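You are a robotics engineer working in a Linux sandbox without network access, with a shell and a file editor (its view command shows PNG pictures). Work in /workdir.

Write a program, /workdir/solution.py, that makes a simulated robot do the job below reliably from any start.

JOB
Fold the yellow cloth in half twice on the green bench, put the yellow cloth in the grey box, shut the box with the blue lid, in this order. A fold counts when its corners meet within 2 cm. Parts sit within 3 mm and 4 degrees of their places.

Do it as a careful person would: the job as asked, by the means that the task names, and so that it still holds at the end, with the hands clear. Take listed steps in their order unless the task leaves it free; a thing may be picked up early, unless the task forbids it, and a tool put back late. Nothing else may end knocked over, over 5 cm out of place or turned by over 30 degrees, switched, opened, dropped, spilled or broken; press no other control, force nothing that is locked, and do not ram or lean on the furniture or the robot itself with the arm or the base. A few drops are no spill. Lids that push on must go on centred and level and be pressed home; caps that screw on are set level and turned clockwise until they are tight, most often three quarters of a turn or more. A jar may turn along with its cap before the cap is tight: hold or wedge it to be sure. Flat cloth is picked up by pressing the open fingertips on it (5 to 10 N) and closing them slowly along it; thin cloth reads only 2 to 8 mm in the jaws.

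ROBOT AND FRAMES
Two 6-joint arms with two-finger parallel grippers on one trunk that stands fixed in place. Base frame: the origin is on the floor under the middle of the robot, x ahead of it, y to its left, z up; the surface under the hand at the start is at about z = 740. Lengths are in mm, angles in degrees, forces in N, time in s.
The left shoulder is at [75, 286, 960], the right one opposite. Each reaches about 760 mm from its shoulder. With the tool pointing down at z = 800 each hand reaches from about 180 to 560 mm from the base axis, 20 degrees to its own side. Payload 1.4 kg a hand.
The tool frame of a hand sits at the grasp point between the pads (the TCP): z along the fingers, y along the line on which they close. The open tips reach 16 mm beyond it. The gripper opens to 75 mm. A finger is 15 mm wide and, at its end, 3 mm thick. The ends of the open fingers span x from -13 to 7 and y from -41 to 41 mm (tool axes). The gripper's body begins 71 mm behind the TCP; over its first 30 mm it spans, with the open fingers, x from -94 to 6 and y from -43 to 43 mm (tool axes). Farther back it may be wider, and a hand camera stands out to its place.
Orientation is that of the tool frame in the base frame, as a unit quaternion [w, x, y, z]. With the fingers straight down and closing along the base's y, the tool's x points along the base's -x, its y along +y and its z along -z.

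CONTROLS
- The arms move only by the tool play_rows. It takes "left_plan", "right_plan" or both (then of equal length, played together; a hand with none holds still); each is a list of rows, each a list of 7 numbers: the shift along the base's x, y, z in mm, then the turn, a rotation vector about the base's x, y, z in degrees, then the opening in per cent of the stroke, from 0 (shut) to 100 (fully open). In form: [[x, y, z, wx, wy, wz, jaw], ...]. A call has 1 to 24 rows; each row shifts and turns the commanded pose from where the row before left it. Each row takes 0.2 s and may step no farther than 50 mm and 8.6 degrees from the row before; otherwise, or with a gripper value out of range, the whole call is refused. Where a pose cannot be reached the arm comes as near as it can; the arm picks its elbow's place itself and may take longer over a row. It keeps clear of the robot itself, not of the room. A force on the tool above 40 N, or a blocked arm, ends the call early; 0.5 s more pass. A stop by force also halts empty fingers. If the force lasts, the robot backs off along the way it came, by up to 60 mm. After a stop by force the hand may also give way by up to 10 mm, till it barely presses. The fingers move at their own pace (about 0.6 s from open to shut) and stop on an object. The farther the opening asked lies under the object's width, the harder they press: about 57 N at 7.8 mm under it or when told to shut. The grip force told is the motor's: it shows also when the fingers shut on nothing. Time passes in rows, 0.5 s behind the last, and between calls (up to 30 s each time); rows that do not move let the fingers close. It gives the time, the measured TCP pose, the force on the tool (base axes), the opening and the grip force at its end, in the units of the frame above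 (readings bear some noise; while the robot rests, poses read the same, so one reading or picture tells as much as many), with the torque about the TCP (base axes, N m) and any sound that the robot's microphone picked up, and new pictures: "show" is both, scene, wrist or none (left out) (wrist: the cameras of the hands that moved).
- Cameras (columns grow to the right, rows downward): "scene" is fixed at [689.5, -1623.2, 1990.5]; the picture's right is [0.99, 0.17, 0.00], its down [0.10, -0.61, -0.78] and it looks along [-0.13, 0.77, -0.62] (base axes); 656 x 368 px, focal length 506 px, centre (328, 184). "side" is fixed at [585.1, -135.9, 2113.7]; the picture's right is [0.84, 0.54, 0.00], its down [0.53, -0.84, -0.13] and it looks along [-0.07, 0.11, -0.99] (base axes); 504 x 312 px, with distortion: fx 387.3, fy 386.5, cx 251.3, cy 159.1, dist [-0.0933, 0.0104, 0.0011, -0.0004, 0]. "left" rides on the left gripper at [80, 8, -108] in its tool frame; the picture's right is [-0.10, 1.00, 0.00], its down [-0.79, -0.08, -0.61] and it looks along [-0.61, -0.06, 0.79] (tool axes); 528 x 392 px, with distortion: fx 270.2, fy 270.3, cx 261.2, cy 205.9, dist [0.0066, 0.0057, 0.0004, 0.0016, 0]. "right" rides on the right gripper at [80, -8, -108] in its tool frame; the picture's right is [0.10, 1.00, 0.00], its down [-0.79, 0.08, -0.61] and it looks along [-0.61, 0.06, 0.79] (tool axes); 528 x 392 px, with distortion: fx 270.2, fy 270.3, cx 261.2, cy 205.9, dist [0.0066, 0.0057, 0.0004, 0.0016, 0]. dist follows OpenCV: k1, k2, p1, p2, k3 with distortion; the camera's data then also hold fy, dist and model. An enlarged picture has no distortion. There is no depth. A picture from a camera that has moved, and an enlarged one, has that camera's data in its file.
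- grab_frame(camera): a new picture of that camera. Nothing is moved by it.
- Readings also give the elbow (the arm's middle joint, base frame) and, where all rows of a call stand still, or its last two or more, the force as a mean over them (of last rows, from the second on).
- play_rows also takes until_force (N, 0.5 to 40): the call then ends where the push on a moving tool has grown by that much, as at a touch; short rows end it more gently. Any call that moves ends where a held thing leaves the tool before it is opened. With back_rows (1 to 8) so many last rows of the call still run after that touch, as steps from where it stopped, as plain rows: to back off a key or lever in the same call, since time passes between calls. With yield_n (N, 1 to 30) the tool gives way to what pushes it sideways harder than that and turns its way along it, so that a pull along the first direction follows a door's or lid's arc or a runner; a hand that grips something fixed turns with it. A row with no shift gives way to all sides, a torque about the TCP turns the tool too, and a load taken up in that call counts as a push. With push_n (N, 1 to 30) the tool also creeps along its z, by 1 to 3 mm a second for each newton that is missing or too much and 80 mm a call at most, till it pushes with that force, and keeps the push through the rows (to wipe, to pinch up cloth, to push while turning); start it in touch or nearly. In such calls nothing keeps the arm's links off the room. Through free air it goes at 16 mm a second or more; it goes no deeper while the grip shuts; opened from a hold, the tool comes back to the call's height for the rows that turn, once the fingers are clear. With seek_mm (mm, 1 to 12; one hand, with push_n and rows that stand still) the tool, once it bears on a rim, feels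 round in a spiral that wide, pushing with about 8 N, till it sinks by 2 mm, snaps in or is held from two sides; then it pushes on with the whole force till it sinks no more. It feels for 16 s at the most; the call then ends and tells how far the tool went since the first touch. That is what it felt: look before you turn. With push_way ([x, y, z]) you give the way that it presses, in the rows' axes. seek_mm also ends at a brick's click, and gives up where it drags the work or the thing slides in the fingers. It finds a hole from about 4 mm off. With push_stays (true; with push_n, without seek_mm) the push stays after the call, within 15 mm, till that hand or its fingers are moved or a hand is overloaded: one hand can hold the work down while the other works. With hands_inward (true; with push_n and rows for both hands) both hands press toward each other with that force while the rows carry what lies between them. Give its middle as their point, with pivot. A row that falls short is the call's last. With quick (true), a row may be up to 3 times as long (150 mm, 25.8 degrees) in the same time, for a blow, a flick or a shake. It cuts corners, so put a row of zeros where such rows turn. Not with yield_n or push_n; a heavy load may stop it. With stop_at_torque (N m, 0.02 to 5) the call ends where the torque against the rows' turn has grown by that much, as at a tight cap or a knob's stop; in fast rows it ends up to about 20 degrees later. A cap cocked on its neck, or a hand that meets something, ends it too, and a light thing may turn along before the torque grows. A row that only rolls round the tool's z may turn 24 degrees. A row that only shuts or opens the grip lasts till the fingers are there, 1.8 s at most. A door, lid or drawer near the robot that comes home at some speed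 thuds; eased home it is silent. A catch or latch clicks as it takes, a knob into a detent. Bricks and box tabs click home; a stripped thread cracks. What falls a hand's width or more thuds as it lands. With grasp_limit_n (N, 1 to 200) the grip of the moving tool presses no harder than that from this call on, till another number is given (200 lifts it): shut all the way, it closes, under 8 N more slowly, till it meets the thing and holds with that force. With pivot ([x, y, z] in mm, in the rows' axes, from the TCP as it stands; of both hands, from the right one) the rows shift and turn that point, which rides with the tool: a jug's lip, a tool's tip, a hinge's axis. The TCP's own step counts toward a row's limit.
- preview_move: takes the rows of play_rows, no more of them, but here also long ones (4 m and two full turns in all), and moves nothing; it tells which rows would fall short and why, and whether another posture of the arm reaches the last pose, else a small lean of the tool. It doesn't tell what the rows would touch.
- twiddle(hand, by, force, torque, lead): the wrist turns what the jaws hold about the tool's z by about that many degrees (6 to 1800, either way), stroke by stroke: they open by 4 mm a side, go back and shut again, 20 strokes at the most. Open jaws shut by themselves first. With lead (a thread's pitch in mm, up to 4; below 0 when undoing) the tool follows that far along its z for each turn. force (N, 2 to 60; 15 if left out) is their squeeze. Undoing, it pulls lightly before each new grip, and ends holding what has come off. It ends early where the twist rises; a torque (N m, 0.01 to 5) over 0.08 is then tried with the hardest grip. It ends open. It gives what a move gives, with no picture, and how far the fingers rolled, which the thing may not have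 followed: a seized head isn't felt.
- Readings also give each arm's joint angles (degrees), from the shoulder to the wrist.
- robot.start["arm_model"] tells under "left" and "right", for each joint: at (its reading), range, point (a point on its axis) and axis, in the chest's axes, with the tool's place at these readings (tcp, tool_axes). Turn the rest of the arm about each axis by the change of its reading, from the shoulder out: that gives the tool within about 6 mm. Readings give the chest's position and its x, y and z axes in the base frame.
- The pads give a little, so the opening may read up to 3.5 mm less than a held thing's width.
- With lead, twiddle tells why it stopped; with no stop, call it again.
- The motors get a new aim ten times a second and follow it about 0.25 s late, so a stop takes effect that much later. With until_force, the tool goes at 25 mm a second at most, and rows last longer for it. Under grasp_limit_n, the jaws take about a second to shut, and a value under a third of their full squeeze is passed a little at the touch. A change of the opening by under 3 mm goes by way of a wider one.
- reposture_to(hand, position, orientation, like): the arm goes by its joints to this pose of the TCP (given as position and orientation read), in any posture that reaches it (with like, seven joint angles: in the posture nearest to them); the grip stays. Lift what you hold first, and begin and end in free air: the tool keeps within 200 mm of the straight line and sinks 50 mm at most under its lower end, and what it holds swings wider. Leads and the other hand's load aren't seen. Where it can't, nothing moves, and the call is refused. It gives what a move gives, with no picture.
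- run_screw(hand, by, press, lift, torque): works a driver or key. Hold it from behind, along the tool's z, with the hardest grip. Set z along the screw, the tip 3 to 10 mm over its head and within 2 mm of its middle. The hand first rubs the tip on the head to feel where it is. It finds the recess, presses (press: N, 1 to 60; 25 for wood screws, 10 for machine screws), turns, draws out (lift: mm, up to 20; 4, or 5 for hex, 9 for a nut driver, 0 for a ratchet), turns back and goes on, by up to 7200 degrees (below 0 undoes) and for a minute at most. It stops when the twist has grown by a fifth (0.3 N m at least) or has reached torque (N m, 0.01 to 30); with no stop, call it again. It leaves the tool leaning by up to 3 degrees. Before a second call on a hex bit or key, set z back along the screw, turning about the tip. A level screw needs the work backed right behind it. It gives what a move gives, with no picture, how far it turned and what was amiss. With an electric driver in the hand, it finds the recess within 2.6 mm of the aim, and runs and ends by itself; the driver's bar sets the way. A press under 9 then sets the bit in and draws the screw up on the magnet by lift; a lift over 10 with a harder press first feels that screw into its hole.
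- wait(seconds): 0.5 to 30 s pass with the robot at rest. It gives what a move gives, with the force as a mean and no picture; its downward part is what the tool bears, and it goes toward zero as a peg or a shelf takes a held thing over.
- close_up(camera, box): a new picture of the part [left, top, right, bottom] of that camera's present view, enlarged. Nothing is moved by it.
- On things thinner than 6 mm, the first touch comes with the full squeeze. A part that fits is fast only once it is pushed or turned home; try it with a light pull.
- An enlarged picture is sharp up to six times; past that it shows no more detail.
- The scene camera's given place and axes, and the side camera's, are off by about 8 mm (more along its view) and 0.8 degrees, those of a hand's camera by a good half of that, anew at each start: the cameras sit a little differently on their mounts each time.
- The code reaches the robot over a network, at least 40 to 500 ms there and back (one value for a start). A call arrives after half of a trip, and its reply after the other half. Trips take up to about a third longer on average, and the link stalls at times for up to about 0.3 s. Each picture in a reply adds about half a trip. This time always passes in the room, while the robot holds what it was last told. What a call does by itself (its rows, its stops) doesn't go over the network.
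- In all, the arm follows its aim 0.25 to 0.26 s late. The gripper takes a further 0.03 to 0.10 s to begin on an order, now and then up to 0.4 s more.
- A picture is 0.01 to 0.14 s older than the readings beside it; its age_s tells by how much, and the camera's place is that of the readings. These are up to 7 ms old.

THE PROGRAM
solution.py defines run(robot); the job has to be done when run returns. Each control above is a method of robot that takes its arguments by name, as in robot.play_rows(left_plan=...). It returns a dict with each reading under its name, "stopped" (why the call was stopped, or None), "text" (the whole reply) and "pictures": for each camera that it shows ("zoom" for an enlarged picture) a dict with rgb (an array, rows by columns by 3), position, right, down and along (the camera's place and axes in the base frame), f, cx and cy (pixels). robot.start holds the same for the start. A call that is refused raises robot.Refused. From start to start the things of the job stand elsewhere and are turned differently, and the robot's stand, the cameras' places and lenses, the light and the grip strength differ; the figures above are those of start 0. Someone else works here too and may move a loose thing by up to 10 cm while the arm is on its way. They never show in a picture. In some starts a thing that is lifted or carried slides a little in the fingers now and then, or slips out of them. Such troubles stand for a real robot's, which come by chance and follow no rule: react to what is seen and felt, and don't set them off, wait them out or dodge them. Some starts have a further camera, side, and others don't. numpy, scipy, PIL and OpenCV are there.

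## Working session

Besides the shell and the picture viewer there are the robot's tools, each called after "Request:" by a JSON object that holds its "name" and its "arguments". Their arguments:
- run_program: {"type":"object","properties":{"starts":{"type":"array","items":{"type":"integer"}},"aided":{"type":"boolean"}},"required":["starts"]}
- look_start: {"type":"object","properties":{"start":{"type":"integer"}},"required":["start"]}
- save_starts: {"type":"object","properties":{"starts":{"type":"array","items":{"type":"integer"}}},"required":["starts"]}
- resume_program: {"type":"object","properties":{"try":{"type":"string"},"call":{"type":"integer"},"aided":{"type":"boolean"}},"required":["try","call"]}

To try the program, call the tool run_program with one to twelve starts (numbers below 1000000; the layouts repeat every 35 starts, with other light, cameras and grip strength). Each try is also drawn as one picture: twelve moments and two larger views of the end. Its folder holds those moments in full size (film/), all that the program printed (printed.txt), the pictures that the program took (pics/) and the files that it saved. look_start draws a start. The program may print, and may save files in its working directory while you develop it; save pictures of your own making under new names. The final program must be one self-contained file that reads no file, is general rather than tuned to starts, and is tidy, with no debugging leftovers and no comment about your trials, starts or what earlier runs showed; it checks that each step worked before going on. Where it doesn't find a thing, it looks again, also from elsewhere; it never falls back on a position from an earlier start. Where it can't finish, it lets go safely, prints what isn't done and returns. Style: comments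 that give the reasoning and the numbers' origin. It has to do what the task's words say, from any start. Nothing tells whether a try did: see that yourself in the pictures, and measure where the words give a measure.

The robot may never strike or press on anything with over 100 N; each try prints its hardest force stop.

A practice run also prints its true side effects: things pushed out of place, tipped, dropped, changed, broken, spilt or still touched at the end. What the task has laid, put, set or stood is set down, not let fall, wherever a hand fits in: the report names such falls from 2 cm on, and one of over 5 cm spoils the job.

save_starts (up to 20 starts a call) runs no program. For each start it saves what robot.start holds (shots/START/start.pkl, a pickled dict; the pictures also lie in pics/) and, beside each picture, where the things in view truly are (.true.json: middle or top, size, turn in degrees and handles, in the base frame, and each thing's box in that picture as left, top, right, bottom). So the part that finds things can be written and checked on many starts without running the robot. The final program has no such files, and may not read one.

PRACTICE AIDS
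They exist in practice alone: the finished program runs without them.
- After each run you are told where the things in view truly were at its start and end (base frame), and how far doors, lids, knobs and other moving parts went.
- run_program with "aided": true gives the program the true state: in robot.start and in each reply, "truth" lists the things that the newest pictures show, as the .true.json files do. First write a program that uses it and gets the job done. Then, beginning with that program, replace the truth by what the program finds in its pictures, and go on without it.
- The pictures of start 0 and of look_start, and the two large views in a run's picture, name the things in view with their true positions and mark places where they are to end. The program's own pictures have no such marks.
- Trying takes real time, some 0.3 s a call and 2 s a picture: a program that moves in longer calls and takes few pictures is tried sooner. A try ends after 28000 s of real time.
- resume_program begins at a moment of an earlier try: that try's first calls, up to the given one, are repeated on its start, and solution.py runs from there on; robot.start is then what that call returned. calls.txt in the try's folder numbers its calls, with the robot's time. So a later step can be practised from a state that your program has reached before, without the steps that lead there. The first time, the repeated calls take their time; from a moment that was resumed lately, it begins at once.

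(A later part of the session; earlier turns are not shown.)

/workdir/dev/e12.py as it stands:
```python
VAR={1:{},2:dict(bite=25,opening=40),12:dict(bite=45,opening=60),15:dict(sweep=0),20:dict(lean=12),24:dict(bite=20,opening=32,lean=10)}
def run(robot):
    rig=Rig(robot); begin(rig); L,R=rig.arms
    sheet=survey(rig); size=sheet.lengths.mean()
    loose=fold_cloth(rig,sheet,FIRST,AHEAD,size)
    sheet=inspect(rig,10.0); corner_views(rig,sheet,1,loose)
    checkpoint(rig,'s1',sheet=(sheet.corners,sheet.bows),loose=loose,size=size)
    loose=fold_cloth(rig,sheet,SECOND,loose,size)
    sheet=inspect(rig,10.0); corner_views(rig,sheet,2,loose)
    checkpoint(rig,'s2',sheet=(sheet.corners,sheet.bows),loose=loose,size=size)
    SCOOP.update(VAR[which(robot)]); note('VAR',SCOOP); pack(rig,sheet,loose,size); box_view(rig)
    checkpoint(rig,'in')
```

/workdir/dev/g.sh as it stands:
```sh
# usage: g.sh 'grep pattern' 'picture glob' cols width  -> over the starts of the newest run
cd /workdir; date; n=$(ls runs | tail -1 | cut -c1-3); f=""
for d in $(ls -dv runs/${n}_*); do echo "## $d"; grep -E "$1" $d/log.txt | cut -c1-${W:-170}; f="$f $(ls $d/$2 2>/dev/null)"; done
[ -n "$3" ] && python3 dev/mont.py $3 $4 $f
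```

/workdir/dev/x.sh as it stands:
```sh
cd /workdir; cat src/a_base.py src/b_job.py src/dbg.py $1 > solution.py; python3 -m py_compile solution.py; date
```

```bash
cd /workdir && cat src/b_job.py
```

```text
# (forward, outward, distance, yaw, tilt, ahead)
SURVEY = [(0, 120, 380, -10, 0, 18), (0, 120, 330, -95, 0, 20), (60, 130, 260, 45, -10, 15),
          (40, 90, 230, -25, 20, 31), (-90, 160, 260, -50, 0, 15)]
SEARCH = [(400, 150), (600, 150), (400, 400), (600, 400)]
DRAG = 30.0

Fold = namedtuple("Fold", "opening inset open_inset pull lean thickness")
FIRST = Fold(50.0, 12.0, 12.0, 8.0, 20.0, 1.5)
SECOND = Fold(66.0, 8.0, 25.0, 4.0, 50.0, 10.0)
SCOOP = dict(opening=50.0, bite=35.0, lean=7.0, sweep=1.0, force=6.0)


def view_from(rig, goals):
    goals = {arm: goal for arm, goal in goals.items() if goal is not None}
    if goals:
        rig.travel(goals, STROKE)
    return [rig.look(arm) for arm in goals]


def search(rig, finder):
    """Looks all over the bench till the finder gives something."""
    views = rig.look_fixed()
    for x, y in SEARCH:
        found = finder(views)
        if found is not None:
            return found
        views += view_from(rig, {arm: viewpoint(arm, np.array([x, arm.side * y, rig.bench]), 400, 0) for arm in rig.arms})
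    return finder(views)


def survey(rig):
    for _ in range(3):
        corners = search(rig, lambda views: find_cloth(views, rig.bench))
        if corners is None:
            raise Trouble("the cloth is not to be seen")
        views = []
        for forward, outward, distance, yaw, tilt, ahead in SURVEY:
            views += view_from(rig, {arm: viewpoint(arm, corners.mean(axis=0) + [forward, arm.side * outward, 0],
                                                    distance, arm.side * yaw, tilt, ahead) for arm in rig.arms})
        corners = find_cloth(views, rig.bench)
        if corners is None:
            continue
        sheet, agreed = calibrate(rig.arms, views, corners, rig.bench)
        if agreed:
            rig.bench = sheet.middle[2]
            for view in views:
                view.place, view.axes = view.arm.camera(view.angles)
            rig.chart(views)
            rig.places = {"cloth": sheet.middle}
            for slab in (BOX, LID):
                pose = spot_slab(views, slab, rig.bench + slab.top)
                rig.places[slab.name] = None if pose is None else pose[0]
            return sheet
        for arm in rig.arms:
            arm.errors = ERROR_MEAN.copy()
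    raise Trouble("the pictures of the cloth do not agree")


def inspect(rig, thickness):
    for _ in range(3):
        middle = rig.places["cloth"]
        views = view_from(rig, {arm: viewpoint(arm, middle + [0, arm.side * 120, 0], 350, -65 * arm.side, ahead=19) for arm in rig.arms})
        rig.chart(views)
        sheet = trace_sheet(views, rig.bench, thickness)
        if sheet is None:
            corners = search(rig, lambda views: find_cloth(views, rig.bench))
            if corners is None:
                break
            rig.places["cloth"] = corners.mean(axis=0)
            continue
        rig.places["cloth"] = sheet.middle
        note("inspect", np.round(sheet.corners[:, :2]).tolist(), sheet.lengths); draw(rig, views, sheet, "inspect")  #D
        if np.linalg.norm(sheet.middle - middle) < 50:
            return sheet
    raise Trouble("the cloth is not to be seen")


def pair(rig, middle, angle, span, tilts, lean=0.0):
    across = heading(angle + 90)
    return {arm: (middle + arm.side * span / 2 * across, turn(-lean * across) @ hand_axes(angle - 90 * arm.side, tilt))
            for arm, tilt in zip(rig.arms, tilts)}


def fold_line(sheet, fold, loose):
    angle = 0.0 if fold is FIRST else wrap(bearing(sheet.edges[sheet.facing(loose)]), 180)
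    left = sheet.facing(heading(angle + 90))
    ends = [sheet.on_edge(k) - sheet.normals[k] * (fold.open_inset if sheet.normals[k] @ loose > 0 else fold.inset)
            for k in (left, (left + 2) % 4)]
    line = ends[0] - ends[1]
    return (ends[0] + ends[1]) / 2 + UP, bearing(line) - 90, np.linalg.norm(line)


def pinch_tilts(rig, fold, middle, angle, span, spare=0.0):
    if fold is FIRST:
        choices = [(15, 15), (24, 15), (15, 24), (24, 24)]
    else:
        choices = [(far, near) if angle < 0 else (near, far) for far, near in ((20, 32), (26, 26), (14, 38), (30, 22))]
    for tilts in choices:
        if all(arm.reaches(tip + 8 * UP + spare * way, rot, 4.0)
               for arm, (tip, rot) in pair(rig, middle, angle, span, tilts).items()
               for way in (unit((tip - arm.base) * [1, 1, 0]), -AHEAD)):
            return np.array(tilts, float)
    return None


def laying(site, way, size, fold):
    """Places of the fold line and shares of the lean, from hanging free to lying with its middle at the site."""
    drop = (size - fold.opening) / 2
    end = site + way * (drop - size / 4)
    return [(end - back * way + high * UP, share) for back, high, share in (
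        (drop + DRAG + 10, drop + 15, 0.5), (drop + DRAG - 5, drop - 8, 0.6), (DRAG + 20, 30, 1), (DRAG, 20, 1), (0, 16, 1))]


def strip_site(rig, size):
    room, sites = rig.room(), []
    for angle in (-55, -50, -45, 45, 50, 55):
        ahead, across = heading(angle), heading(angle + 90)
        rim = np.array([a * ahead * size / 4 + b * across * size / 2 for a in (-1, 0, 1) for b in np.linspace(-1, 1, 7)])
        for x in range(340, 560, 10):
            for y in range(-140, 150, 10):
                site = np.array([x, y, rig.bench])
                margin = min(room(site + rim).min(), room(site + DRAG * ahead + rim).min() + 10)
                if margin > -30 and pinch_tilts(rig, SECOND, site, wrap(angle + 90, 180), size / 2 - 25, 16) is not None:
                    sites.append((2 * max(0, 20 - margin) + 0.5 * abs(abs(angle) - 45) + 0.1 * math.hypot(x - 420, y), angle, site))
    plans = []
    for cost, angle, site in sorted(sites, key=lambda choice: choice[0])[:150]:
        path = [pair(rig, place - back * AHEAD, angle, size, (15, 15), share * FIRST.lean)
                for (place, share), back in zip(laying(site, -heading(angle), size, FIRST)[::4], (0, 8))]
        plans.append((cost + max(arm.ease(*pose)[1] for poses in path for arm, pose in poses.items()), site, angle, path))
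    for cost, site, angle, path in sorted(plans, key=lambda plan: plan[0])[:30]:
        if cost < np.inf and rig.allows([eased(poses) for poses in path]):
            note("strip site", cost, site, angle)  #D
            return site, angle
    raise Trouble("there is no room to lay the cloth")


def packet_site(rig, size):
    room, box = rig.room(), rig.places["box"]
    rim = np.array([[a, b, 0] for a in (-1, 0, 1, 1.4) for b in (-1, 0, 1)]) * size / 4
    clear = -30 if box is None else max(-30, box[1] + BOX.half + 230)
    sites = [np.array([x, y, rig.bench]) for x in range(380, 520, 10) for y in range(-120, 110, 10)]
    return min(sites, key=lambda site: 3 * max(0, 25 - room(site + rim).min()) + math.hypot(site[0] - 440, site[1] - clear)), 0.0


def draw_near(rig, sheet, fold, loose):
    """Pulls the cloth by its near edge to where both hands reach the fold line."""
    room, (middle, angle, span) = rig.room(), fold_line(sheet, fold, loose)
    rim = np.array([sheet.on_edge(k, share) for k in range(4) for share in np.linspace(0, 1, 7)])
    shifts = [np.array([x, y, 0.0]) for x in range(-250, 10, 10) for y in range(-150, 160, 10)]
    shifts.sort(key=lambda shift: math.hypot(shift[0], 2 * shift[1]) + 5 * max(0, 15 - room(rim + shift).min()))
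    shift = next((shift for shift in shifts if pinch_tilts(rig, fold, middle + shift, angle, span, 20) is not None), None)
    if shift is None:
        raise Trouble("the cloth cannot be brought within reach")
    note("draw near", shift)  #D
    near = sheet.facing(-AHEAD)
    poses = {arm: (sheet.on_edge(near, 0.5 - 0.37 * arm.side) - 15 * sheet.normals[near] + UP, hand_axes(0, 25)) for arm in rig.arms}
    rig.travel(raised(poses, 80), 25)
    rig.move([raised(poses, 7)], 70)
    rig.press(poses, 5)
    rig.follow({arm: [arm.order(tip + t * shift, rot, -5 * UP) for t in np.linspace(0.2, 1, 5)] for arm, (tip, rot) in poses.items()}, 50)
    poses = shifted(poses, shift)
    rig.move([poses, raised(poses, 80)], 70)
    rig.places["cloth"] = sheet.middle + shift


def lies_still(views, sheet):
    points = np.array([sheet.on_edge(k, share) - 9 * sheet.normals[k] + 2 * UP for k in range(4) for share in np.linspace(0.1, 0.9, 9)])
    return sum(view.at(view.green, view.pixels(points)).sum() for view in views) < 3


def extent(view, start, way):
    """How far the cloth reaches from a point along a way, or None where its end is hidden."""
    steps = np.arange(40, 200, 1.0)
    pixels = view.pixels(start + np.outer(steps, way))
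    yellow, green = view.at(view.yellow, pixels), view.at(view.green, pixels)
    if not yellow.any():
        return None
    last = np.nonzero(yellow)[0].max()
    return steps[last] if green[last:last + 12].any() else None


def pinch(rig, sheet, grips, opening, force):
    arms = list(grips)
    rig.move([raised(grips, 60), shifted(grips, 7 * UP)], 80, opening)
    rig.settle(shifted(grips, 7 * UP))
    if not lies_still([rig.look(arm) for arm in arms], sheet):
        raise Trouble("the cloth has been moved")
    rig.press(grips, force)
    show(rig, "press", arms, grips)  #D
    rig.hold(arms, list(np.linspace(opening, 0, 2 + int(opening / 6))[1:]) + [0, 0])
    show(rig, "shut", arms, grips)  #D
    if min(arm.width for arm in arms) < EMPTY:
        unpinch(rig, grips, opening, force)
        raise Trouble("the fingers shut on nothing")


def unpinch(rig, grips, opening, force):
    rig.press(grips, force)
    rig.hold(list(grips), list(np.linspace(0, opening + 8, 8)[1:]) + [opening + 8])
    rig.move([grips, raised(grips, 60)], 70)


def carry(rig, stations, speed):
    rig.move([eased(poses) for poses in stations], speed)
    show(rig, "carry", list(stations[0]), stations[-1])  #D
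    if min(arm.width for arm in stations[0]) < EMPTY:
        raise Trouble("the cloth slipped out of the fingers")


def release(rig, poses):
    rig.hold(list(poses), [5, 10, 16, 16])
    back = {arm: (tip - 35 * rot[:, 2], rot) for arm, (tip, rot) in eased(poses).items()}
    apart = {arm: (tip + 40 * rot[:, 0] * [1, 1, 0], rot) for arm, (tip, rot) in back.items()}
    rig.move([eased(back), raised(apart, 80)], 70)


def fold_cloth(rig, sheet, fold, loose, size):
    """Lifts the cloth by both ends of the fold line and lays it down doubled; gives the way its loose ends point."""
    middle, angle, span = fold_line(sheet, fold, loose)
    tilts = pinch_tilts(rig, fold, middle, angle, span, 2)
    if tilts is None:
        draw_near(rig, sheet, fold, loose)
        return None
    rig.travel(raised(pair(rig, middle, angle, span + 40, tilts), 100), fold.opening)
    site, final = strip_site(rig, size) if fold is FIRST else packet_site(rig, size)
    views = [rig.look(arm) for arm in rig.arms]
    if not lies_still(views, sheet):
        raise Trouble("the cloth has been moved")
    sheet = trace_sheet(views, rig.bench, fold.thickness, sheet.corners)
    middle, angle, span = fold_line(sheet, fold, loose)
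    note("fold", np.round(sheet.corners[:, :2]).tolist(), sheet.lengths, middle, angle, span, tilts, site, final)  #D
    grips = pair(rig, middle, angle, span, tilts)
    pinch(rig, sheet, grips, fold.opening, 7.0)
    for arm in rig.arms:
        view = rig.look(arm)
        start = arm.tip() * [1, 1, 0] + UP * (rig.bench + 2) - 14 * arm.side * heading(angle + 90)
        note("extent", arm.name, [extent(view, start, sign * heading(angle)) for sign in (1, -1)]); keep(view.rgb, "shut")  #D
        arm.trim = np.zeros(6)
    rig.move([grips], 80)
    stations = laying(site, -heading(final), size, fold)
    top, last = stations[0][0][2] - middle[2], np.full(2, tilts.mean())
    carry(rig, [pair(rig, middle + high * UP, angle, span + fold.pull, tilts) for high in (15, 60, 100, top)], 70)
    for arm in rig.arms: snap(rig, arm, "lift")  #D
    start = middle + top * UP
    carry(rig, [pair(rig, start + t * (stations[0][0] - start) + 35 * math.sin(math.pi * t) ** 0.5 * UP, angle + t * (final - angle),
                     span + fold.pull, tilts + t * (last - tilts), t * fold.lean / 2) for t in (0.15, 0.5, 0.85, 1.0)], 90)
    rig.places["cloth"] = site
    path = [pair(rig, place, final, span + fold.pull, last, share * fold.lean) for place, share in stations[1:]]
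    carry(rig, path, 50)
    release(rig, path[-1])
    return heading(final)


def shape(sheet, size):
    short, long = np.sort([sheet.lengths[::2].mean(), sheet.lengths[1::2].mean()]) / size
    if short > 0.92:
        return 0
    if 0.42 < short < 0.56 and long > 0.92:
        return 1
    if 0.42 < short and long < 0.57:
        return 2
    return None


def locate(rig, slab, arm, height=None):
    """The box or lid as one hand's camera sees it from above."""
    height = rig.bench + slab.top if height is None else height
    for _ in range(4):
        place = rig.places[slab.name]
        if place is None:
            pose = search(rig, lambda views: spot_slab(views, slab, height))
            if pose is None:
                break
            place = pose[0]
        views = view_from(rig, {arm: viewpoint(arm, place, 310, 0, -10, 21)})
        for view in views: keep(view.rgb, "locate")  #D
        pose = spot_slab(views, slab, height) if views else None
        rig.places[slab.name] = None if pose is None else pose[0]
        if pose is not None and np.linalg.norm(pose[0] - place) < 40:
            pose, sides = trace_slab(views, slab, pose, [10, 10, 1.5, 0.2, 0.2, 5])
            if sides >= 3:
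                rig.chart(views)
                rig.places[slab.name] = pose[0]
                return pose
    raise Trouble(f"the {slab.name} is not to be seen")


def pack(rig, packet, loose, size):
    arm, opening, bite, tilt = rig.right, SCOOP["opening"], SCOOP["bite"], 10.0
    rig.travel({rig.left: rig.home(rig.left)})
    box = locate(rig, BOX, arm)

    def held(place, yaw, lean):
        return {arm: (place, turn(-lean * heading(yaw + 90)) @ hand_axes(yaw + 90, tilt))}

    spine = packet.facing(-loose)
    inward = unit(packet.normals[(spine + 2) % 4] - packet.normals[spine])
    along, angle = np.cross(UP, inward), bearing(inward)
    tip = packet.on_edge(spine) + inward * (bite - opening / 2)
    tip += along * ((packet.middle - tip) @ along) + 3 * UP
    grip = held(tip, angle, SCOOP["lean"])
    rig.travel(raised(grip, 100), opening)
    rig.move([shifted(grip, 12 * UP)], 80, opening)
    rig.settle(shifted(grip, 12 * UP))
    if not lies_still([rig.look(arm)], packet):
        raise Trouble("the cloth has been moved")
    rig.press(grip, SCOOP["force"])
    tipzoom(rig, arm, "Ypress")  #D
    jaws = list(np.linspace(opening, 0, 2 + int(opening / 6))[1:]) + [0, 0]
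    track = [arm.order(tip + inward * SCOOP["sweep"] * (opening - jaw) / 2, grip[arm][1], -SCOOP["force"] * UP) for jaw in jaws]
    rig.play({arm: track[:5]}, jaws[:5]); tipzoom(rig, arm, "Yhalf"); track, jaws = track[5:], jaws[5:]  #D
    rig.play({arm: track}, jaws)
    tip = tip + inward * SCOOP["sweep"] * opening / 2
    show(rig, "shut", [arm], held(tip, angle, SCOOP["lean"])); tipzoom(rig, arm, "Yshut")  #D
    arm.trim = np.zeros(6)
    rig.move([held(tip, angle, SCOOP["lean"])], 80)
    carry(rig, [held(tip + forward * heading(angle) + high * UP, angle, lean)
                for forward, high, lean in ((15, 50, 7), (50, 150, 10), (50, 200, 10))], 70)
    snap(rig, arm, "Yhang")  #D
    yaw = wrap(bearing(box[1][:, 0]), 90)
    floor = box[0] - UP * (BOX.depth - 4)
    path = [held(floor + forward * heading(yaw) + high * UP, yaw, lean)
            for forward, high, lean in ((120, 200, 20), (120, 150, 20), (60, 140, 25), (0, 90, 25), (-30, 35, 25), (-48, 14, 20))]
    carry(rig, path[:1], 110)
    carry(rig, path[1:], 50)
    rig.hold([arm], [5, 10, 14, 14])
    rig.move([raised(path[-1], 25), raised(path[-1], 100)], 60)
    return box


def knob_grip(lid, yaw, tilt):
    rot = turn(np.degrees(np.cross(UP, lid[1][:, 2]))) @ hand_axes(yaw, tilt)
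    return lid[0] + 14.5 * lid[1][:, 2] + rot @ (TIP - [-1, 0, 7]), rot


def carried(grip, lid, goal):
    """The hand pose that brings the lid, held with this grip, to the goal."""
    change = goal[1] @ lid[1].T
    return goal[0] + change @ (grip[0] - lid[0]), change @ grip[1]


def plan_lid(arm, lid, goal, aligned):
    best = np.inf, None, None
    own = wrap(bearing(lid[1][:, 0]), 90)
    for yaw in (own + np.arange(-90, 91, 90) if aligned else np.arange(-90, 91, 15)):
        for tilt in range(5, 45, 5):
            grip = knob_grip(lid, yaw, tilt)
            for quarter in range(4):
                end = goal[0], turn(UP * 90 * quarter) @ goal[1]
                twist = abs(wrap(bearing(end[1][:, 0]) - bearing(lid[1][:, 0])))
                cost = tilt + 0.1 * twist + 0.1 * abs(yaw)
                poses = grip, carried(grip, lid, end)
                if cost < best[0] and all(arm.reaches(tip + UP * high, rot, 8.0) for tip, rot in poses for high in (0, 65)):
                    best = cost, (yaw, tilt), end
    return best[1:]


def take_lid(rig, arm, lid, yaw, tilt):
    grip = {arm: knob_grip(lid, yaw, tilt)}
    rig.travel(raised(grip, 90), 55)
    rig.move([shifted(grip, 35 * UP)], 70)
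    lid, sides = trace_slab([rig.look(arm)], LID, lid, [5, 5, 1, 0.3, 0.3, 3])
    if sides < 2:
        raise Trouble("the lid has been moved")
    grip = {arm: knob_grip(lid, yaw, tilt)}
    rig.move([shifted(grip, 3 * UP)], 50)
    rig.settle(grip, 1.5)
    rig.hold([arm], [40, 30, 20, 10, 10])
    show(rig, "knob", [arm], grip)  #D
    if not 15 < arm.width < 35:
        raise Trouble("the fingers missed the knob")
    in_hand = (arm.tip(), arm.pose()[1]), lid
    arm.trim = np.zeros(6)
    rig.move([shifted(grip, 20 * UP)], 40)
    return lid_in_hand(rig, arm, in_hand)


def lid_in_hand(rig, arm, in_hand):
    """Where the held lid is now; gives the hand's pose and the lid's."""
    if not 15 < arm.width < 35:
        raise Trouble("the lid slipped out of the fingers")
    hand = arm.tip(), arm.pose()[1]
    view = rig.look(arm)
    keep(view.rgb, "held"); note("expect", carried(in_hand[1], in_hand[0], hand)[0])  #D
    lid, sides = trace_slab([view], LID, carried(in_hand[1], in_hand[0], hand), [3, 3, 1.5, 1, 1, 3])
    return hand, lid


def drop_lid(rig, arm):
    rig.hold([arm], [28, 34, 42, 50, 50])
    arm.trim = np.zeros(6)
    hand = {arm: (arm.tip(), arm.pose()[1])}
    rig.move([raised(hand, 40), raised(hand, 90)], 70)


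def relay(rig, lid):
    arm, room = rig.left, rig.room()
    rim = np.array([[a, b, 0] for a in (-1, 0, 1) for b in (-1, 0, 1)]) * LID.half
    sites = [np.array([x, y, rig.bench + LID.top]) for x in range(340, 500, 10) for y in range(-80, 90, 10)]
    site = min(sites, key=lambda site: 3 * max(0, 25 - room(site + rim).min()) + math.hypot(site[0] - 400, site[1]))
    grip, goal = plan_lid(arm, lid, (site, np.eye(3)), False)
    note("relay", site, grip)  #D
    if grip is None:
        raise Trouble("the lid is out of reach")
    hand, lid = take_lid(rig, arm, lid, *grip)
    over = goal[0] + 18 * UP, goal[1]
    rig.move([{arm: carried(hand, lid, between(lid, over, t))} for t in (0.25, 0.5, 0.75, 1)], 100)
    rig.places["lid"] = site
    hand, lid = lid_in_hand(rig, arm, (hand, lid))
    poses = {arm: carried(hand, lid, goal)}
    rig.move([shifted(poses, 3 * UP)], 40)
    rig.press(poses, 3)
    show(rig, "set", [arm], poses)  #D
    rig.move([poses], 40)
    drop_lid(rig, arm)


def put_on(rig, lid, box, grip, goal):
    arm = rig.right
    hand, lid = take_lid(rig, arm, lid, *grip)
    over = goal[0] + 16 * UP, goal[1]
    high = np.r_[lid[0][:2], max(lid[0][2], over[0][2])], lid[1]
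    rig.move([{arm: carried(hand, lid, high)}], 60)
    underside(rig, high[0])  #D
    rig.move([{arm: carried(hand, lid, between(high, over, t))} for t in (0.25, 0.5, 0.75, 1)], 100)
    hand, lid = lid_in_hand(rig, arm, (hand, lid))
    poses = {arm: carried(hand, lid, goal)}
    rig.move([shifted(poses, 10 * UP)], 30)
    rig.settle(shifted(poses, 10 * UP), 0.7)
    truth(rig, "above")  #D
    rig.press(poses, 5)
    show(rig, "seat", [arm], poses); truth(rig, "seat")  #D
    rig.move([poses], 40)
    drop_lid(rig, arm)
    rig.places["lid"] = goal[0]


def shut(rig):
    rig.travel({rig.right: rig.home(rig.right)})
    relay(rig, locate(rig, LID, rig.left))
    rig.travel({rig.left: rig.home(rig.left)})
    box = locate(rig, BOX, rig.right)
    lid = locate(rig, LID, rig.right)
    grip, goal = plan_lid(rig.right, lid, (box[0] + UP * LID.depth, box[1]), True)
    note("put on", grip)  #D
    put_on(rig, lid, box, grip, goal)
    locate(rig, LID, rig.right, goal[0][2])


def let_go(rig):
    for arm in rig.arms:
        arm.trim = np.zeros(6)
    rig.hold(rig.arms, [10, 20, 30])
    rig.move([raised({arm: (arm.tip(), arm.pose()[1]) for arm in rig.arms}, 80)], 70)


def run(robot):
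    rig = Rig(robot)
    begin(rig)  #D
    sheet = survey(rig)
    size, loose = sheet.lengths.mean(), AHEAD
    for _ in range(7):
        try:
            folds = shape(sheet, size)
            note("== state", folds, rig.reply["time_s"]); checkpoint(rig, f"s{folds}", sheet=(sheet.corners, sheet.bows), loose=loose, size=size); corner_views(rig, sheet, folds, loose)  #D
            if folds is None:
                print("not done")
                return
            if folds == 2:
                pack(rig, sheet, loose, size)
                break
            pointing = fold_cloth(rig, sheet, (FIRST, SECOND)[folds], loose, size)
            loose = loose if pointing is None else pointing
        except Trouble as trouble:
            note("TROUBLE", trouble)  #D
            let_go(rig)
        sheet = inspect(rig, 10.0)
    box_view(rig); checkpoint(rig, "in")  #D
    shut(rig)
    rig.travel({arm: rig.home(arm) for arm in rig.arms})
    truth(rig, "end")  #D
```

```bash
cd /workdir && sed -n 322,392p src/a_base.py; cat dev/mont.py
```

```text
    return miss, normals


def find_cloth(views, bench):
    """Rough corners, anticlockwise, from a vote of all views on a grid over the bench."""
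    votes = 0
    for view in views:
        pixels = view.pixels(GRID + UP * bench)
        votes = votes + view.at(view.yellow, pixels).astype(int) - view.at(view.green, pixels)
    labels, count = ndimage.label(ndimage.binary_opening(votes.reshape(GRID.shape[:2]) > 0, iterations=2))
    if count == 0:
        return None
    cells = GRID[labels == 1 + np.bincount(labels.ravel())[1:].argmax()][:, :2]
    corners = cv2.boxPoints(cv2.minAreaRect(cells.astype(np.float32))).astype(float)
    corners = corners[np.argsort([bearing(c) for c in corners - corners.mean(axis=0)])]
    return np.c_[corners, np.full(4, bench)]


class Sheet:
    """The outline of the cloth as it lies: four corners, anticlockwise, and four wavy edges."""

    def __init__(self, corners, bows):
        self.corners, self.bows = corners, bows
        self.middle = corners.mean(axis=0)
        self.edges = np.roll(corners, -1, axis=0) - corners
        self.lengths = np.linalg.norm(self.edges, axis=1)
        self.normals = np.cross(self.edges, UP) / self.lengths[:, None]

    def facing(self, way):
        return int(np.argmax(self.normals @ way))

    def on_edge(self, k, share=0.5):
        bow = self.bows[k] @ np.sin(np.pi * share * (1 + np.arange(EDGE_TERMS)))
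        return self.corners[k] + share * self.edges[k] + bow * self.normals[k]


def trace_sheet(views, bench, thickness, guess=None):
    corners = find_cloth(views, bench) if guess is None else guess
    if corners is None:
        return None
    points, weights = [], []
    for view in views:
        seen = view.on_level(view.cloth_border(4), bench + 2)
        sight = seen - view.place
        normals = outline_miss(seen[:, :2], corners[:, :2], np.zeros((4, EDGE_TERMS)))[1]
        slope = (sight[:, :2] * normals).sum(axis=1) / -sight[:, 2]
        hidden = thickness * np.maximum(slope, 0)
        points.append(seen[:, :2] - normals * hidden[:, None] / 2)
        weights.append(1 / np.hypot(np.linalg.norm(sight, axis=1) / 250 * np.hypot(1, slope), hidden / 2))
    points, weights = np.vstack(points), np.concatenate(weights)
    near = np.abs(outline_miss(points, corners[:, :2], np.zeros((4, EDGE_TERMS)))[0]) < 45
    points, weights = points[near], weights[near]

    def miss(x):
        return outline_miss(points, x[:8].reshape(4, 2), x[8:].reshape(4, -1))[0] * weights

    x = fit([(miss, np.arange(8 + 4 * EDGE_TERMS))], np.r_[corners[:, :2].ravel(), np.zeros(4 * EDGE_TERMS)],
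            np.r_[np.full(8, 10.0), np.tile(4.0 / (1 + np.arange(EDGE_TERMS)), 4)], [20, 10, 6, 4, 3, 3])
    sheet = Sheet(np.c_[x[:8].reshape(4, 2), np.full(4, bench)], x[8:].reshape(4, -1))
    sheet.points = points
    return sheet


def calibrate(arms, views, corners, bench, bench_sigma=3.0):
    shape = 9 + 4 * EDGE_TERMS
    mean = [np.r_[corners[:, :2].ravel(), bench, np.zeros(4 * EDGE_TERMS)]]
    sigma = [np.r_[np.full(8, 50.0), bench_sigma, np.tile(10.0 / (1 + np.arange(EDGE_TERMS)), 4)]]
    own, blocks, edges = {}, [], []
    for arm in arms:
        own[arm] = sum(map(len, mean)) + np.arange(len(ERROR_MEAN))
        mean.append(ERROR_MEAN)
import sys,cv2,numpy as np,os
def mont(files,out,cols=3,w=528):
    ims=[]
    for f in files:
        im=cv2.imread(f) if isinstance(f,str) else f
        h=int(round(im.shape[0]*w/im.shape[1]))
        im=cv2.resize(im,(w,h),interpolation=cv2.INTER_AREA if w<im.shape[1] else cv2.INTER_CUBIC)
        if isinstance(f,str): cv2.putText(im,os.path.basename(os.path.dirname(f)).split('start')[-1]+' '+os.path.basename(f)[4:-4],(5,16),0,0.55,(0,0,255),2)
        ims.append(im)
    rows=[]
    for r in range(0,len(ims),cols):
        rr=ims[r:r+cols]; H=max(i.shape[0] for i in rr)
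        rr=[np.pad(i,((0,H-i.shape[0]),(0,0),(0,0))) for i in rr]
        row=np.hstack(rr); rows.append(np.pad(row,((0,0),(0,cols*w-row.shape[1]),(0,0))))
    cv2.imwrite(out,np.vstack(rows))
if __name__=='__main__':
    mont(sys.argv[3:],'/workdir/dev/m.png',int(sys.argv[1]),int(sys.argv[2]))
```

```bash
cd /workdir && sed -i '82s/^        else:/    else:/' src/dbg.py && sed -n 78,86p src/dbg.py && bash dev/x.sh dev/e12.py
```

```text
    if folds==1:
        goals={a:viewpoint(a,p,240,-30*a.side,-5,14) for a,p in zip(rig.arms,P)}
        view_from(rig,goals)
        for a,p in zip(rig.arms,P): closeup(rig,a,p,'Xc1',half=35)
    else:
        a=rig.right
        rig.travel({rig.left:rig.home(rig.left),a:viewpoint(a,sheet.middle+[-10,0,0],320,0,-12,18)},75)
        closeup(rig,a,sheet.middle,'Xpacket',half=105,step=.4)
def box_view(rig):
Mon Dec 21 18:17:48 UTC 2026
```

Request:
{"name": "run_program", "arguments": {"starts": [1,2,12,15,20,24], "aided": true}}

```text
start 1: the program ran to its end; ended at 152 s after 104 calls; force stops 0; side effects: none; picture: runs/024_start1/film.png
truly, at the start (base frame, mm): yellow cloth middle [479.0, -72.0, 741.0]; green bench top [599.0, -50.0, 740.0], turned -90.0 degrees; box top [450.0, -370.0, 744.0], turned -90.0 degrees; blue lid middle [436.0, 246.0, 758.0], turned 1.0 degrees; grey box middle [450.0, -370.0, 762.0], turned -90.0 degrees
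truly, at the end (base frame, mm): yellow cloth middle [458.0, -362.0, 754.0]; green bench top [599.0, -50.0, 740.0], turned -90.0 degrees; box top [450.0, -370.0, 744.0], turned -90.0 degrees; blue lid middle [436.0, 246.0, 758.0], turned 1.0 degrees; grey box middle [450.0, -370.0, 762.0], turned -90.0 degrees

start 2: the program crashed; ended at 131 s after 99 calls; force stops 0; side effects: none; picture: runs/024_start2/film.png
truly, at the start (base frame, mm): yellow cloth middle [447.0, -26.0, 741.0]; green bench top [549.0, -50.0, 740.0], turned -90.0 degrees; box top [400.0, -370.0, 744.0], turned -90.0 degrees; blue lid middle [412.0, 326.0, 758.0], turned -103.0 degrees; grey box middle [400.0, -370.0, 762.0], turned -90.0 degrees
truly, at the end (base frame, mm): yellow cloth middle [444.0, 23.0, 745.0]; green bench top [549.0, -50.0, 740.0], turned -90.0 degrees; box top [400.0, -370.0, 744.0], turned -90.0 degrees; blue lid middle [412.0, 326.0, 758.0], turned -103.0 degrees
Traceback (most recent call last):
  File "solution.py", line 1254, in run
    SCOOP.update(VAR[which(robot)]); note('VAR',SCOOP); pack(rig,sheet,loose,size); box_view(rig)
                                                        ~~~~^^^^^^^^^^^^^^^^^^^^^^
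  File "solution.py", line 980, in pack
    carry(rig, [held(tip + forward * heading(angle) + high * UP, angle, lean)
    ~~~~~^^^^^^^^^^^^^^^^^^^^^^^^^^^^^^^^^^^^^^^^^^^^^^^^^^^^^^^^^^^^^^^^^^^^
  File "solution.py", line 870, in carry
    raise Trouble("the cloth slipped out of the fingers")
<run_path>.Trouble: the cloth slipped out of the fingers

start 12: the program ran to its end; ended at 152 s after 106 calls; force stops 0; side effects: none; picture: runs/024_start12/film.png
truly, at the start (base frame, mm): yellow cloth middle [458.0, -19.0, 741.0]; green bench top [599.0, 0.0, 740.0], turned -90.0 degrees; box top [450.0, -320.0, 744.0], turned -90.0 degrees; blue lid middle [472.0, 371.0, 758.0], turned 111.0 degrees; grey box middle [450.0, -320.0, 762.0], turned -90.0 degrees
truly, at the end (base frame, mm): yellow cloth middle [456.0, -322.0, 750.0]; green bench top [599.0, 0.0, 740.0], turned -90.0 degrees; box top [450.0, -320.0, 744.0], turned -90.0 degrees; blue lid middle [472.0, 371.0, 758.0], turned 111.0 degrees; grey box middle [450.0, -320.0, 762.0], turned -90.0 degrees

start 15: the program ran to its end; ended at 191 s after 101 calls; force stops 0; side effects: none; picture: runs/024_start15/film.png
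truly, at the start (base frame, mm): yellow cloth middle [434.0, -15.0, 741.0]; green bench top [599.0, 0.0, 740.0], turned -90.0 degrees; box top [450.0, -320.0, 744.0], turned -90.0 degrees; blue lid middle [448.0, 346.0, 758.0], turned -45.0 degrees; grey box middle [450.0, -320.0, 762.0], turned -90.0 degrees
truly, at the end (base frame, mm): yellow cloth middle [498.0, -291.0, 764.0]; green bench top [599.0, 0.0, 740.0], turned -90.0 degrees; box top [450.0, -320.0, 744.0], turned -90.0 degrees; blue lid middle [448.0, 346.0, 758.0], turned -45.0 degrees; grey box middle [450.0, -320.0, 762.0], turned -90.0 degrees

start 20: the program ran to its end; ended at 174 s after 104 calls; force stops 0; side effects: none; picture: runs/024_start20/film.png
truly, at the start (base frame, mm): yellow cloth middle [449.0, 33.0, 741.0]; green bench top [549.0, 0.0, 740.0], turned -90.0 degrees; box top [400.0, -320.0, 744.0], turned -90.0 degrees; blue lid middle [538.0, 372.0, 758.0], turned 163.0 degrees; grey box middle [400.0, -320.0, 762.0], turned -90.0 degrees
truly, at the end (base frame, mm): yellow cloth middle [451.0, -319.0, 768.0]; green bench top [549.0, 0.0, 740.0], turned -90.0 degrees; box top [400.0, -320.0, 744.0], turned -90.0 degrees; blue lid middle [538.0, 372.0, 758.0], turned 163.0 degrees; grey box middle [400.0, -320.0, 762.0], turned -90.0 degrees

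start 24: the program ran to its end; ended at 214 s after 109 calls; force stops 0; side effects: none; picture: runs/024_start24/film.png
truly, at the start (base frame, mm): yellow cloth middle [454.0, -19.0, 741.0]; green bench top [599.0, 0.0, 740.0], turned -90.0 degrees; box top [450.0, -320.0, 744.0], turned -90.0 degrees; blue lid middle [629.0, 313.0, 758.0], turned -155.0 degrees; grey box middle [450.0, -320.0, 762.0], turned -90.0 degrees
truly, at the end (base frame, mm): yellow cloth middle [504.0, -287.0, 770.0]; green bench top [599.0, 0.0, 740.0], turned -90.0 degrees; box top [450.0, -320.0, 744.0], turned -90.0 degrees; blue lid middle [629.0, 313.0, 758.0], turned -155.0 degrees; grey box middle [450.0, -320.0, 762.0], turned -90.0 degrees
```

```bash
cd /workdir && bash dev/g.sh '^(VAR|shut|STOP|TROU|strip|inspect)' 'z*X*.png' 4 370 | sed -E 's/\[.*err.*\] w/w/'
```

```text
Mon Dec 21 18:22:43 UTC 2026
## runs/024_start1
strip site 28.61 [440.  -30.  739.4] -45
STOPPED 38.1 ['stopped in row 8 (right hand): the held thing left the tool; the commanded pose is now the measured one'] [6.2, 5.8]
shut l 39.3 w 2.5
shut r 39.3 w 2.0
inspect [[282.0, -76.0], [373.0, -186.0], [595.0, 31.0], [507.0, 119.0]] [142.5 310.  124.3 297.8]
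shut l 82.4 w 2.9
shut r 82.4 w 3.5
inspect [[375.0, -112.0], [512.0, -123.0], [497.0, 59.0], [400.0, 71.0]] [137.6 182.6  97.4 185.7]
VAR {'opening': 50.0, 'bite': 35.0, 'lean': 7.0, 'sweep': 1.0, 'force': 6.0}
shut r 125.7 w 7.8
## runs/024_start2
strip site 22.0 [440.    0.  740.7] -45
STOPPED 36.3 ['stopped in row 7 (left hand): the held thing left the tool; the commanded pose is now the measured one'] [8.8, 13.9]
shut l 37.8 w 2.1
shut r 37.8 w 2.1
inspect [[283.0, -60.0], [393.0, -166.0], [604.0, 53.0], [497.0, 149.0]] [152.4 304.  143.8 298.9]
shut l 82.6 w 6.3
shut r 82.6 w 3.2
inspect [[373.0, -61.0], [548.0, -29.0], [512.0, 102.0], [378.0, 84.0]] [177.3 135.5 135.3 145.4]
VAR {'opening': 40, 'bite': 25, 'lean': 7.0, 'sweep': 1.0, 'force': 6.0}
shut r 125.5 w 0.0
## runs/024_start12
strip site 20.28 [430.  -40.  740.6] 45
STOPPED 40.5 ['stopped in row 8 (left hand): the held thing left the tool; the commanded pose is now the measured one'] [4.8, 5.2]
shut l 41.7 w 1.9
shut r 41.7 w 2.3
inspect [[487.0, -196.0], [591.0, -82.0], [375.0, 131.0], [280.0, 21.0]] [154.1 303.5 145.8 300.2]
shut l 85.1 w 3.5
shut r 85.1 w 3.4
inspect [[370.0, -64.0], [510.0, -84.0], [510.0, 64.0], [357.0, 73.0]] [141.8 148.4 153.3 137.6]
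VAR {'opening': 60, 'bite': 45, 'lean': 7.0, 'sweep': 1.0, 'force': 6.0}
shut r 126.6 w 3.9
## runs/024_start15
strip site 20.28 [430.   40.  740.1] -45
shut l 58.8 w 2.1
shut r 58.8 w 2.4
inspect [[279.0, -15.0], [379.0, -122.0], [603.0, 93.0], [495.0, 189.0]] [146.5 310.3 143.9 297.6]
shut l 116.7 w 3.6
shut r 116.7 w 3.8
inspect [[360.0, -51.0], [506.0, -81.0], [498.0, 113.0], [371.0, 92.0]] [149.2 194.  128.3 143.8]
VAR {'opening': 50.0, 'bite': 35.0, 'lean': 7.0, 'sweep': 0, 'force': 6.0}
shut r 163.5 w 1.8
## runs/024_start20
strip site 20.28 [430.  -40.  740.5] 45
shut l 46.7 w 2.0
shut r 46.7 w 2.2
inspect [[483.0, -189.0], [585.0, -77.0], [358.0, 130.0], [278.0, 25.0]] [152.  307.7 132.5 296.5]
STOPPED 93.2 ['stopped in row 10 (right hand): the held thing left the tool; the commanded pose is now the measured one'] [11.6, 14.3]
shut l 94.7 w 9.0
shut r 94.7 w 4.0
inspect [[362.0, -36.0], [500.0, -64.0], [519.0, 94.0], [357.0, 108.0]] [140.9 158.9 162.  144.3]
VAR {'opening': 50.0, 'bite': 35.0, 'lean': 12, 'sweep': 1.0, 'force': 6.0}
shut r 146.8 w 1.7
## runs/024_start24
strip site 22.0 [440.    0.  740.1] -45
shut l 52.8 w 2.1
shut r 52.8 w 2.1
inspect [[285.0, -53.0], [372.0, -158.0], [607.0, 60.0], [498.0, 153.0]] [137.2 320.5 144.1 296.8]
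STOPPED 111.8 ['stopped in row 11 (left hand): the held thing left the tool; the commanded pose is now the measured one'] [6.1, 5.9]
shut l 113.3 w 2.8
shut r 113.3 w 3.3
inspect [[310.0, 24.0], [445.0, 5.0], [484.0, 153.0], [349.0, 176.0]] [135.9 153.  137.4 157.2]
inspect [[313.0, 23.0], [459.0, 17.0], [484.0, 162.0], [344.0, 173.0]] [146.3 147.3 140.8 153.5]
VAR {'opening': 32, 'bite': 20, 'lean': 10, 'sweep': 1.0, 'force': 6.0}
STOPPED 178.0 ['stopped in row 5 (right hand): the held thing left the tool; the commanded pose is now the measured one'] [4.3]
shut r 181.4 w 1.4
```

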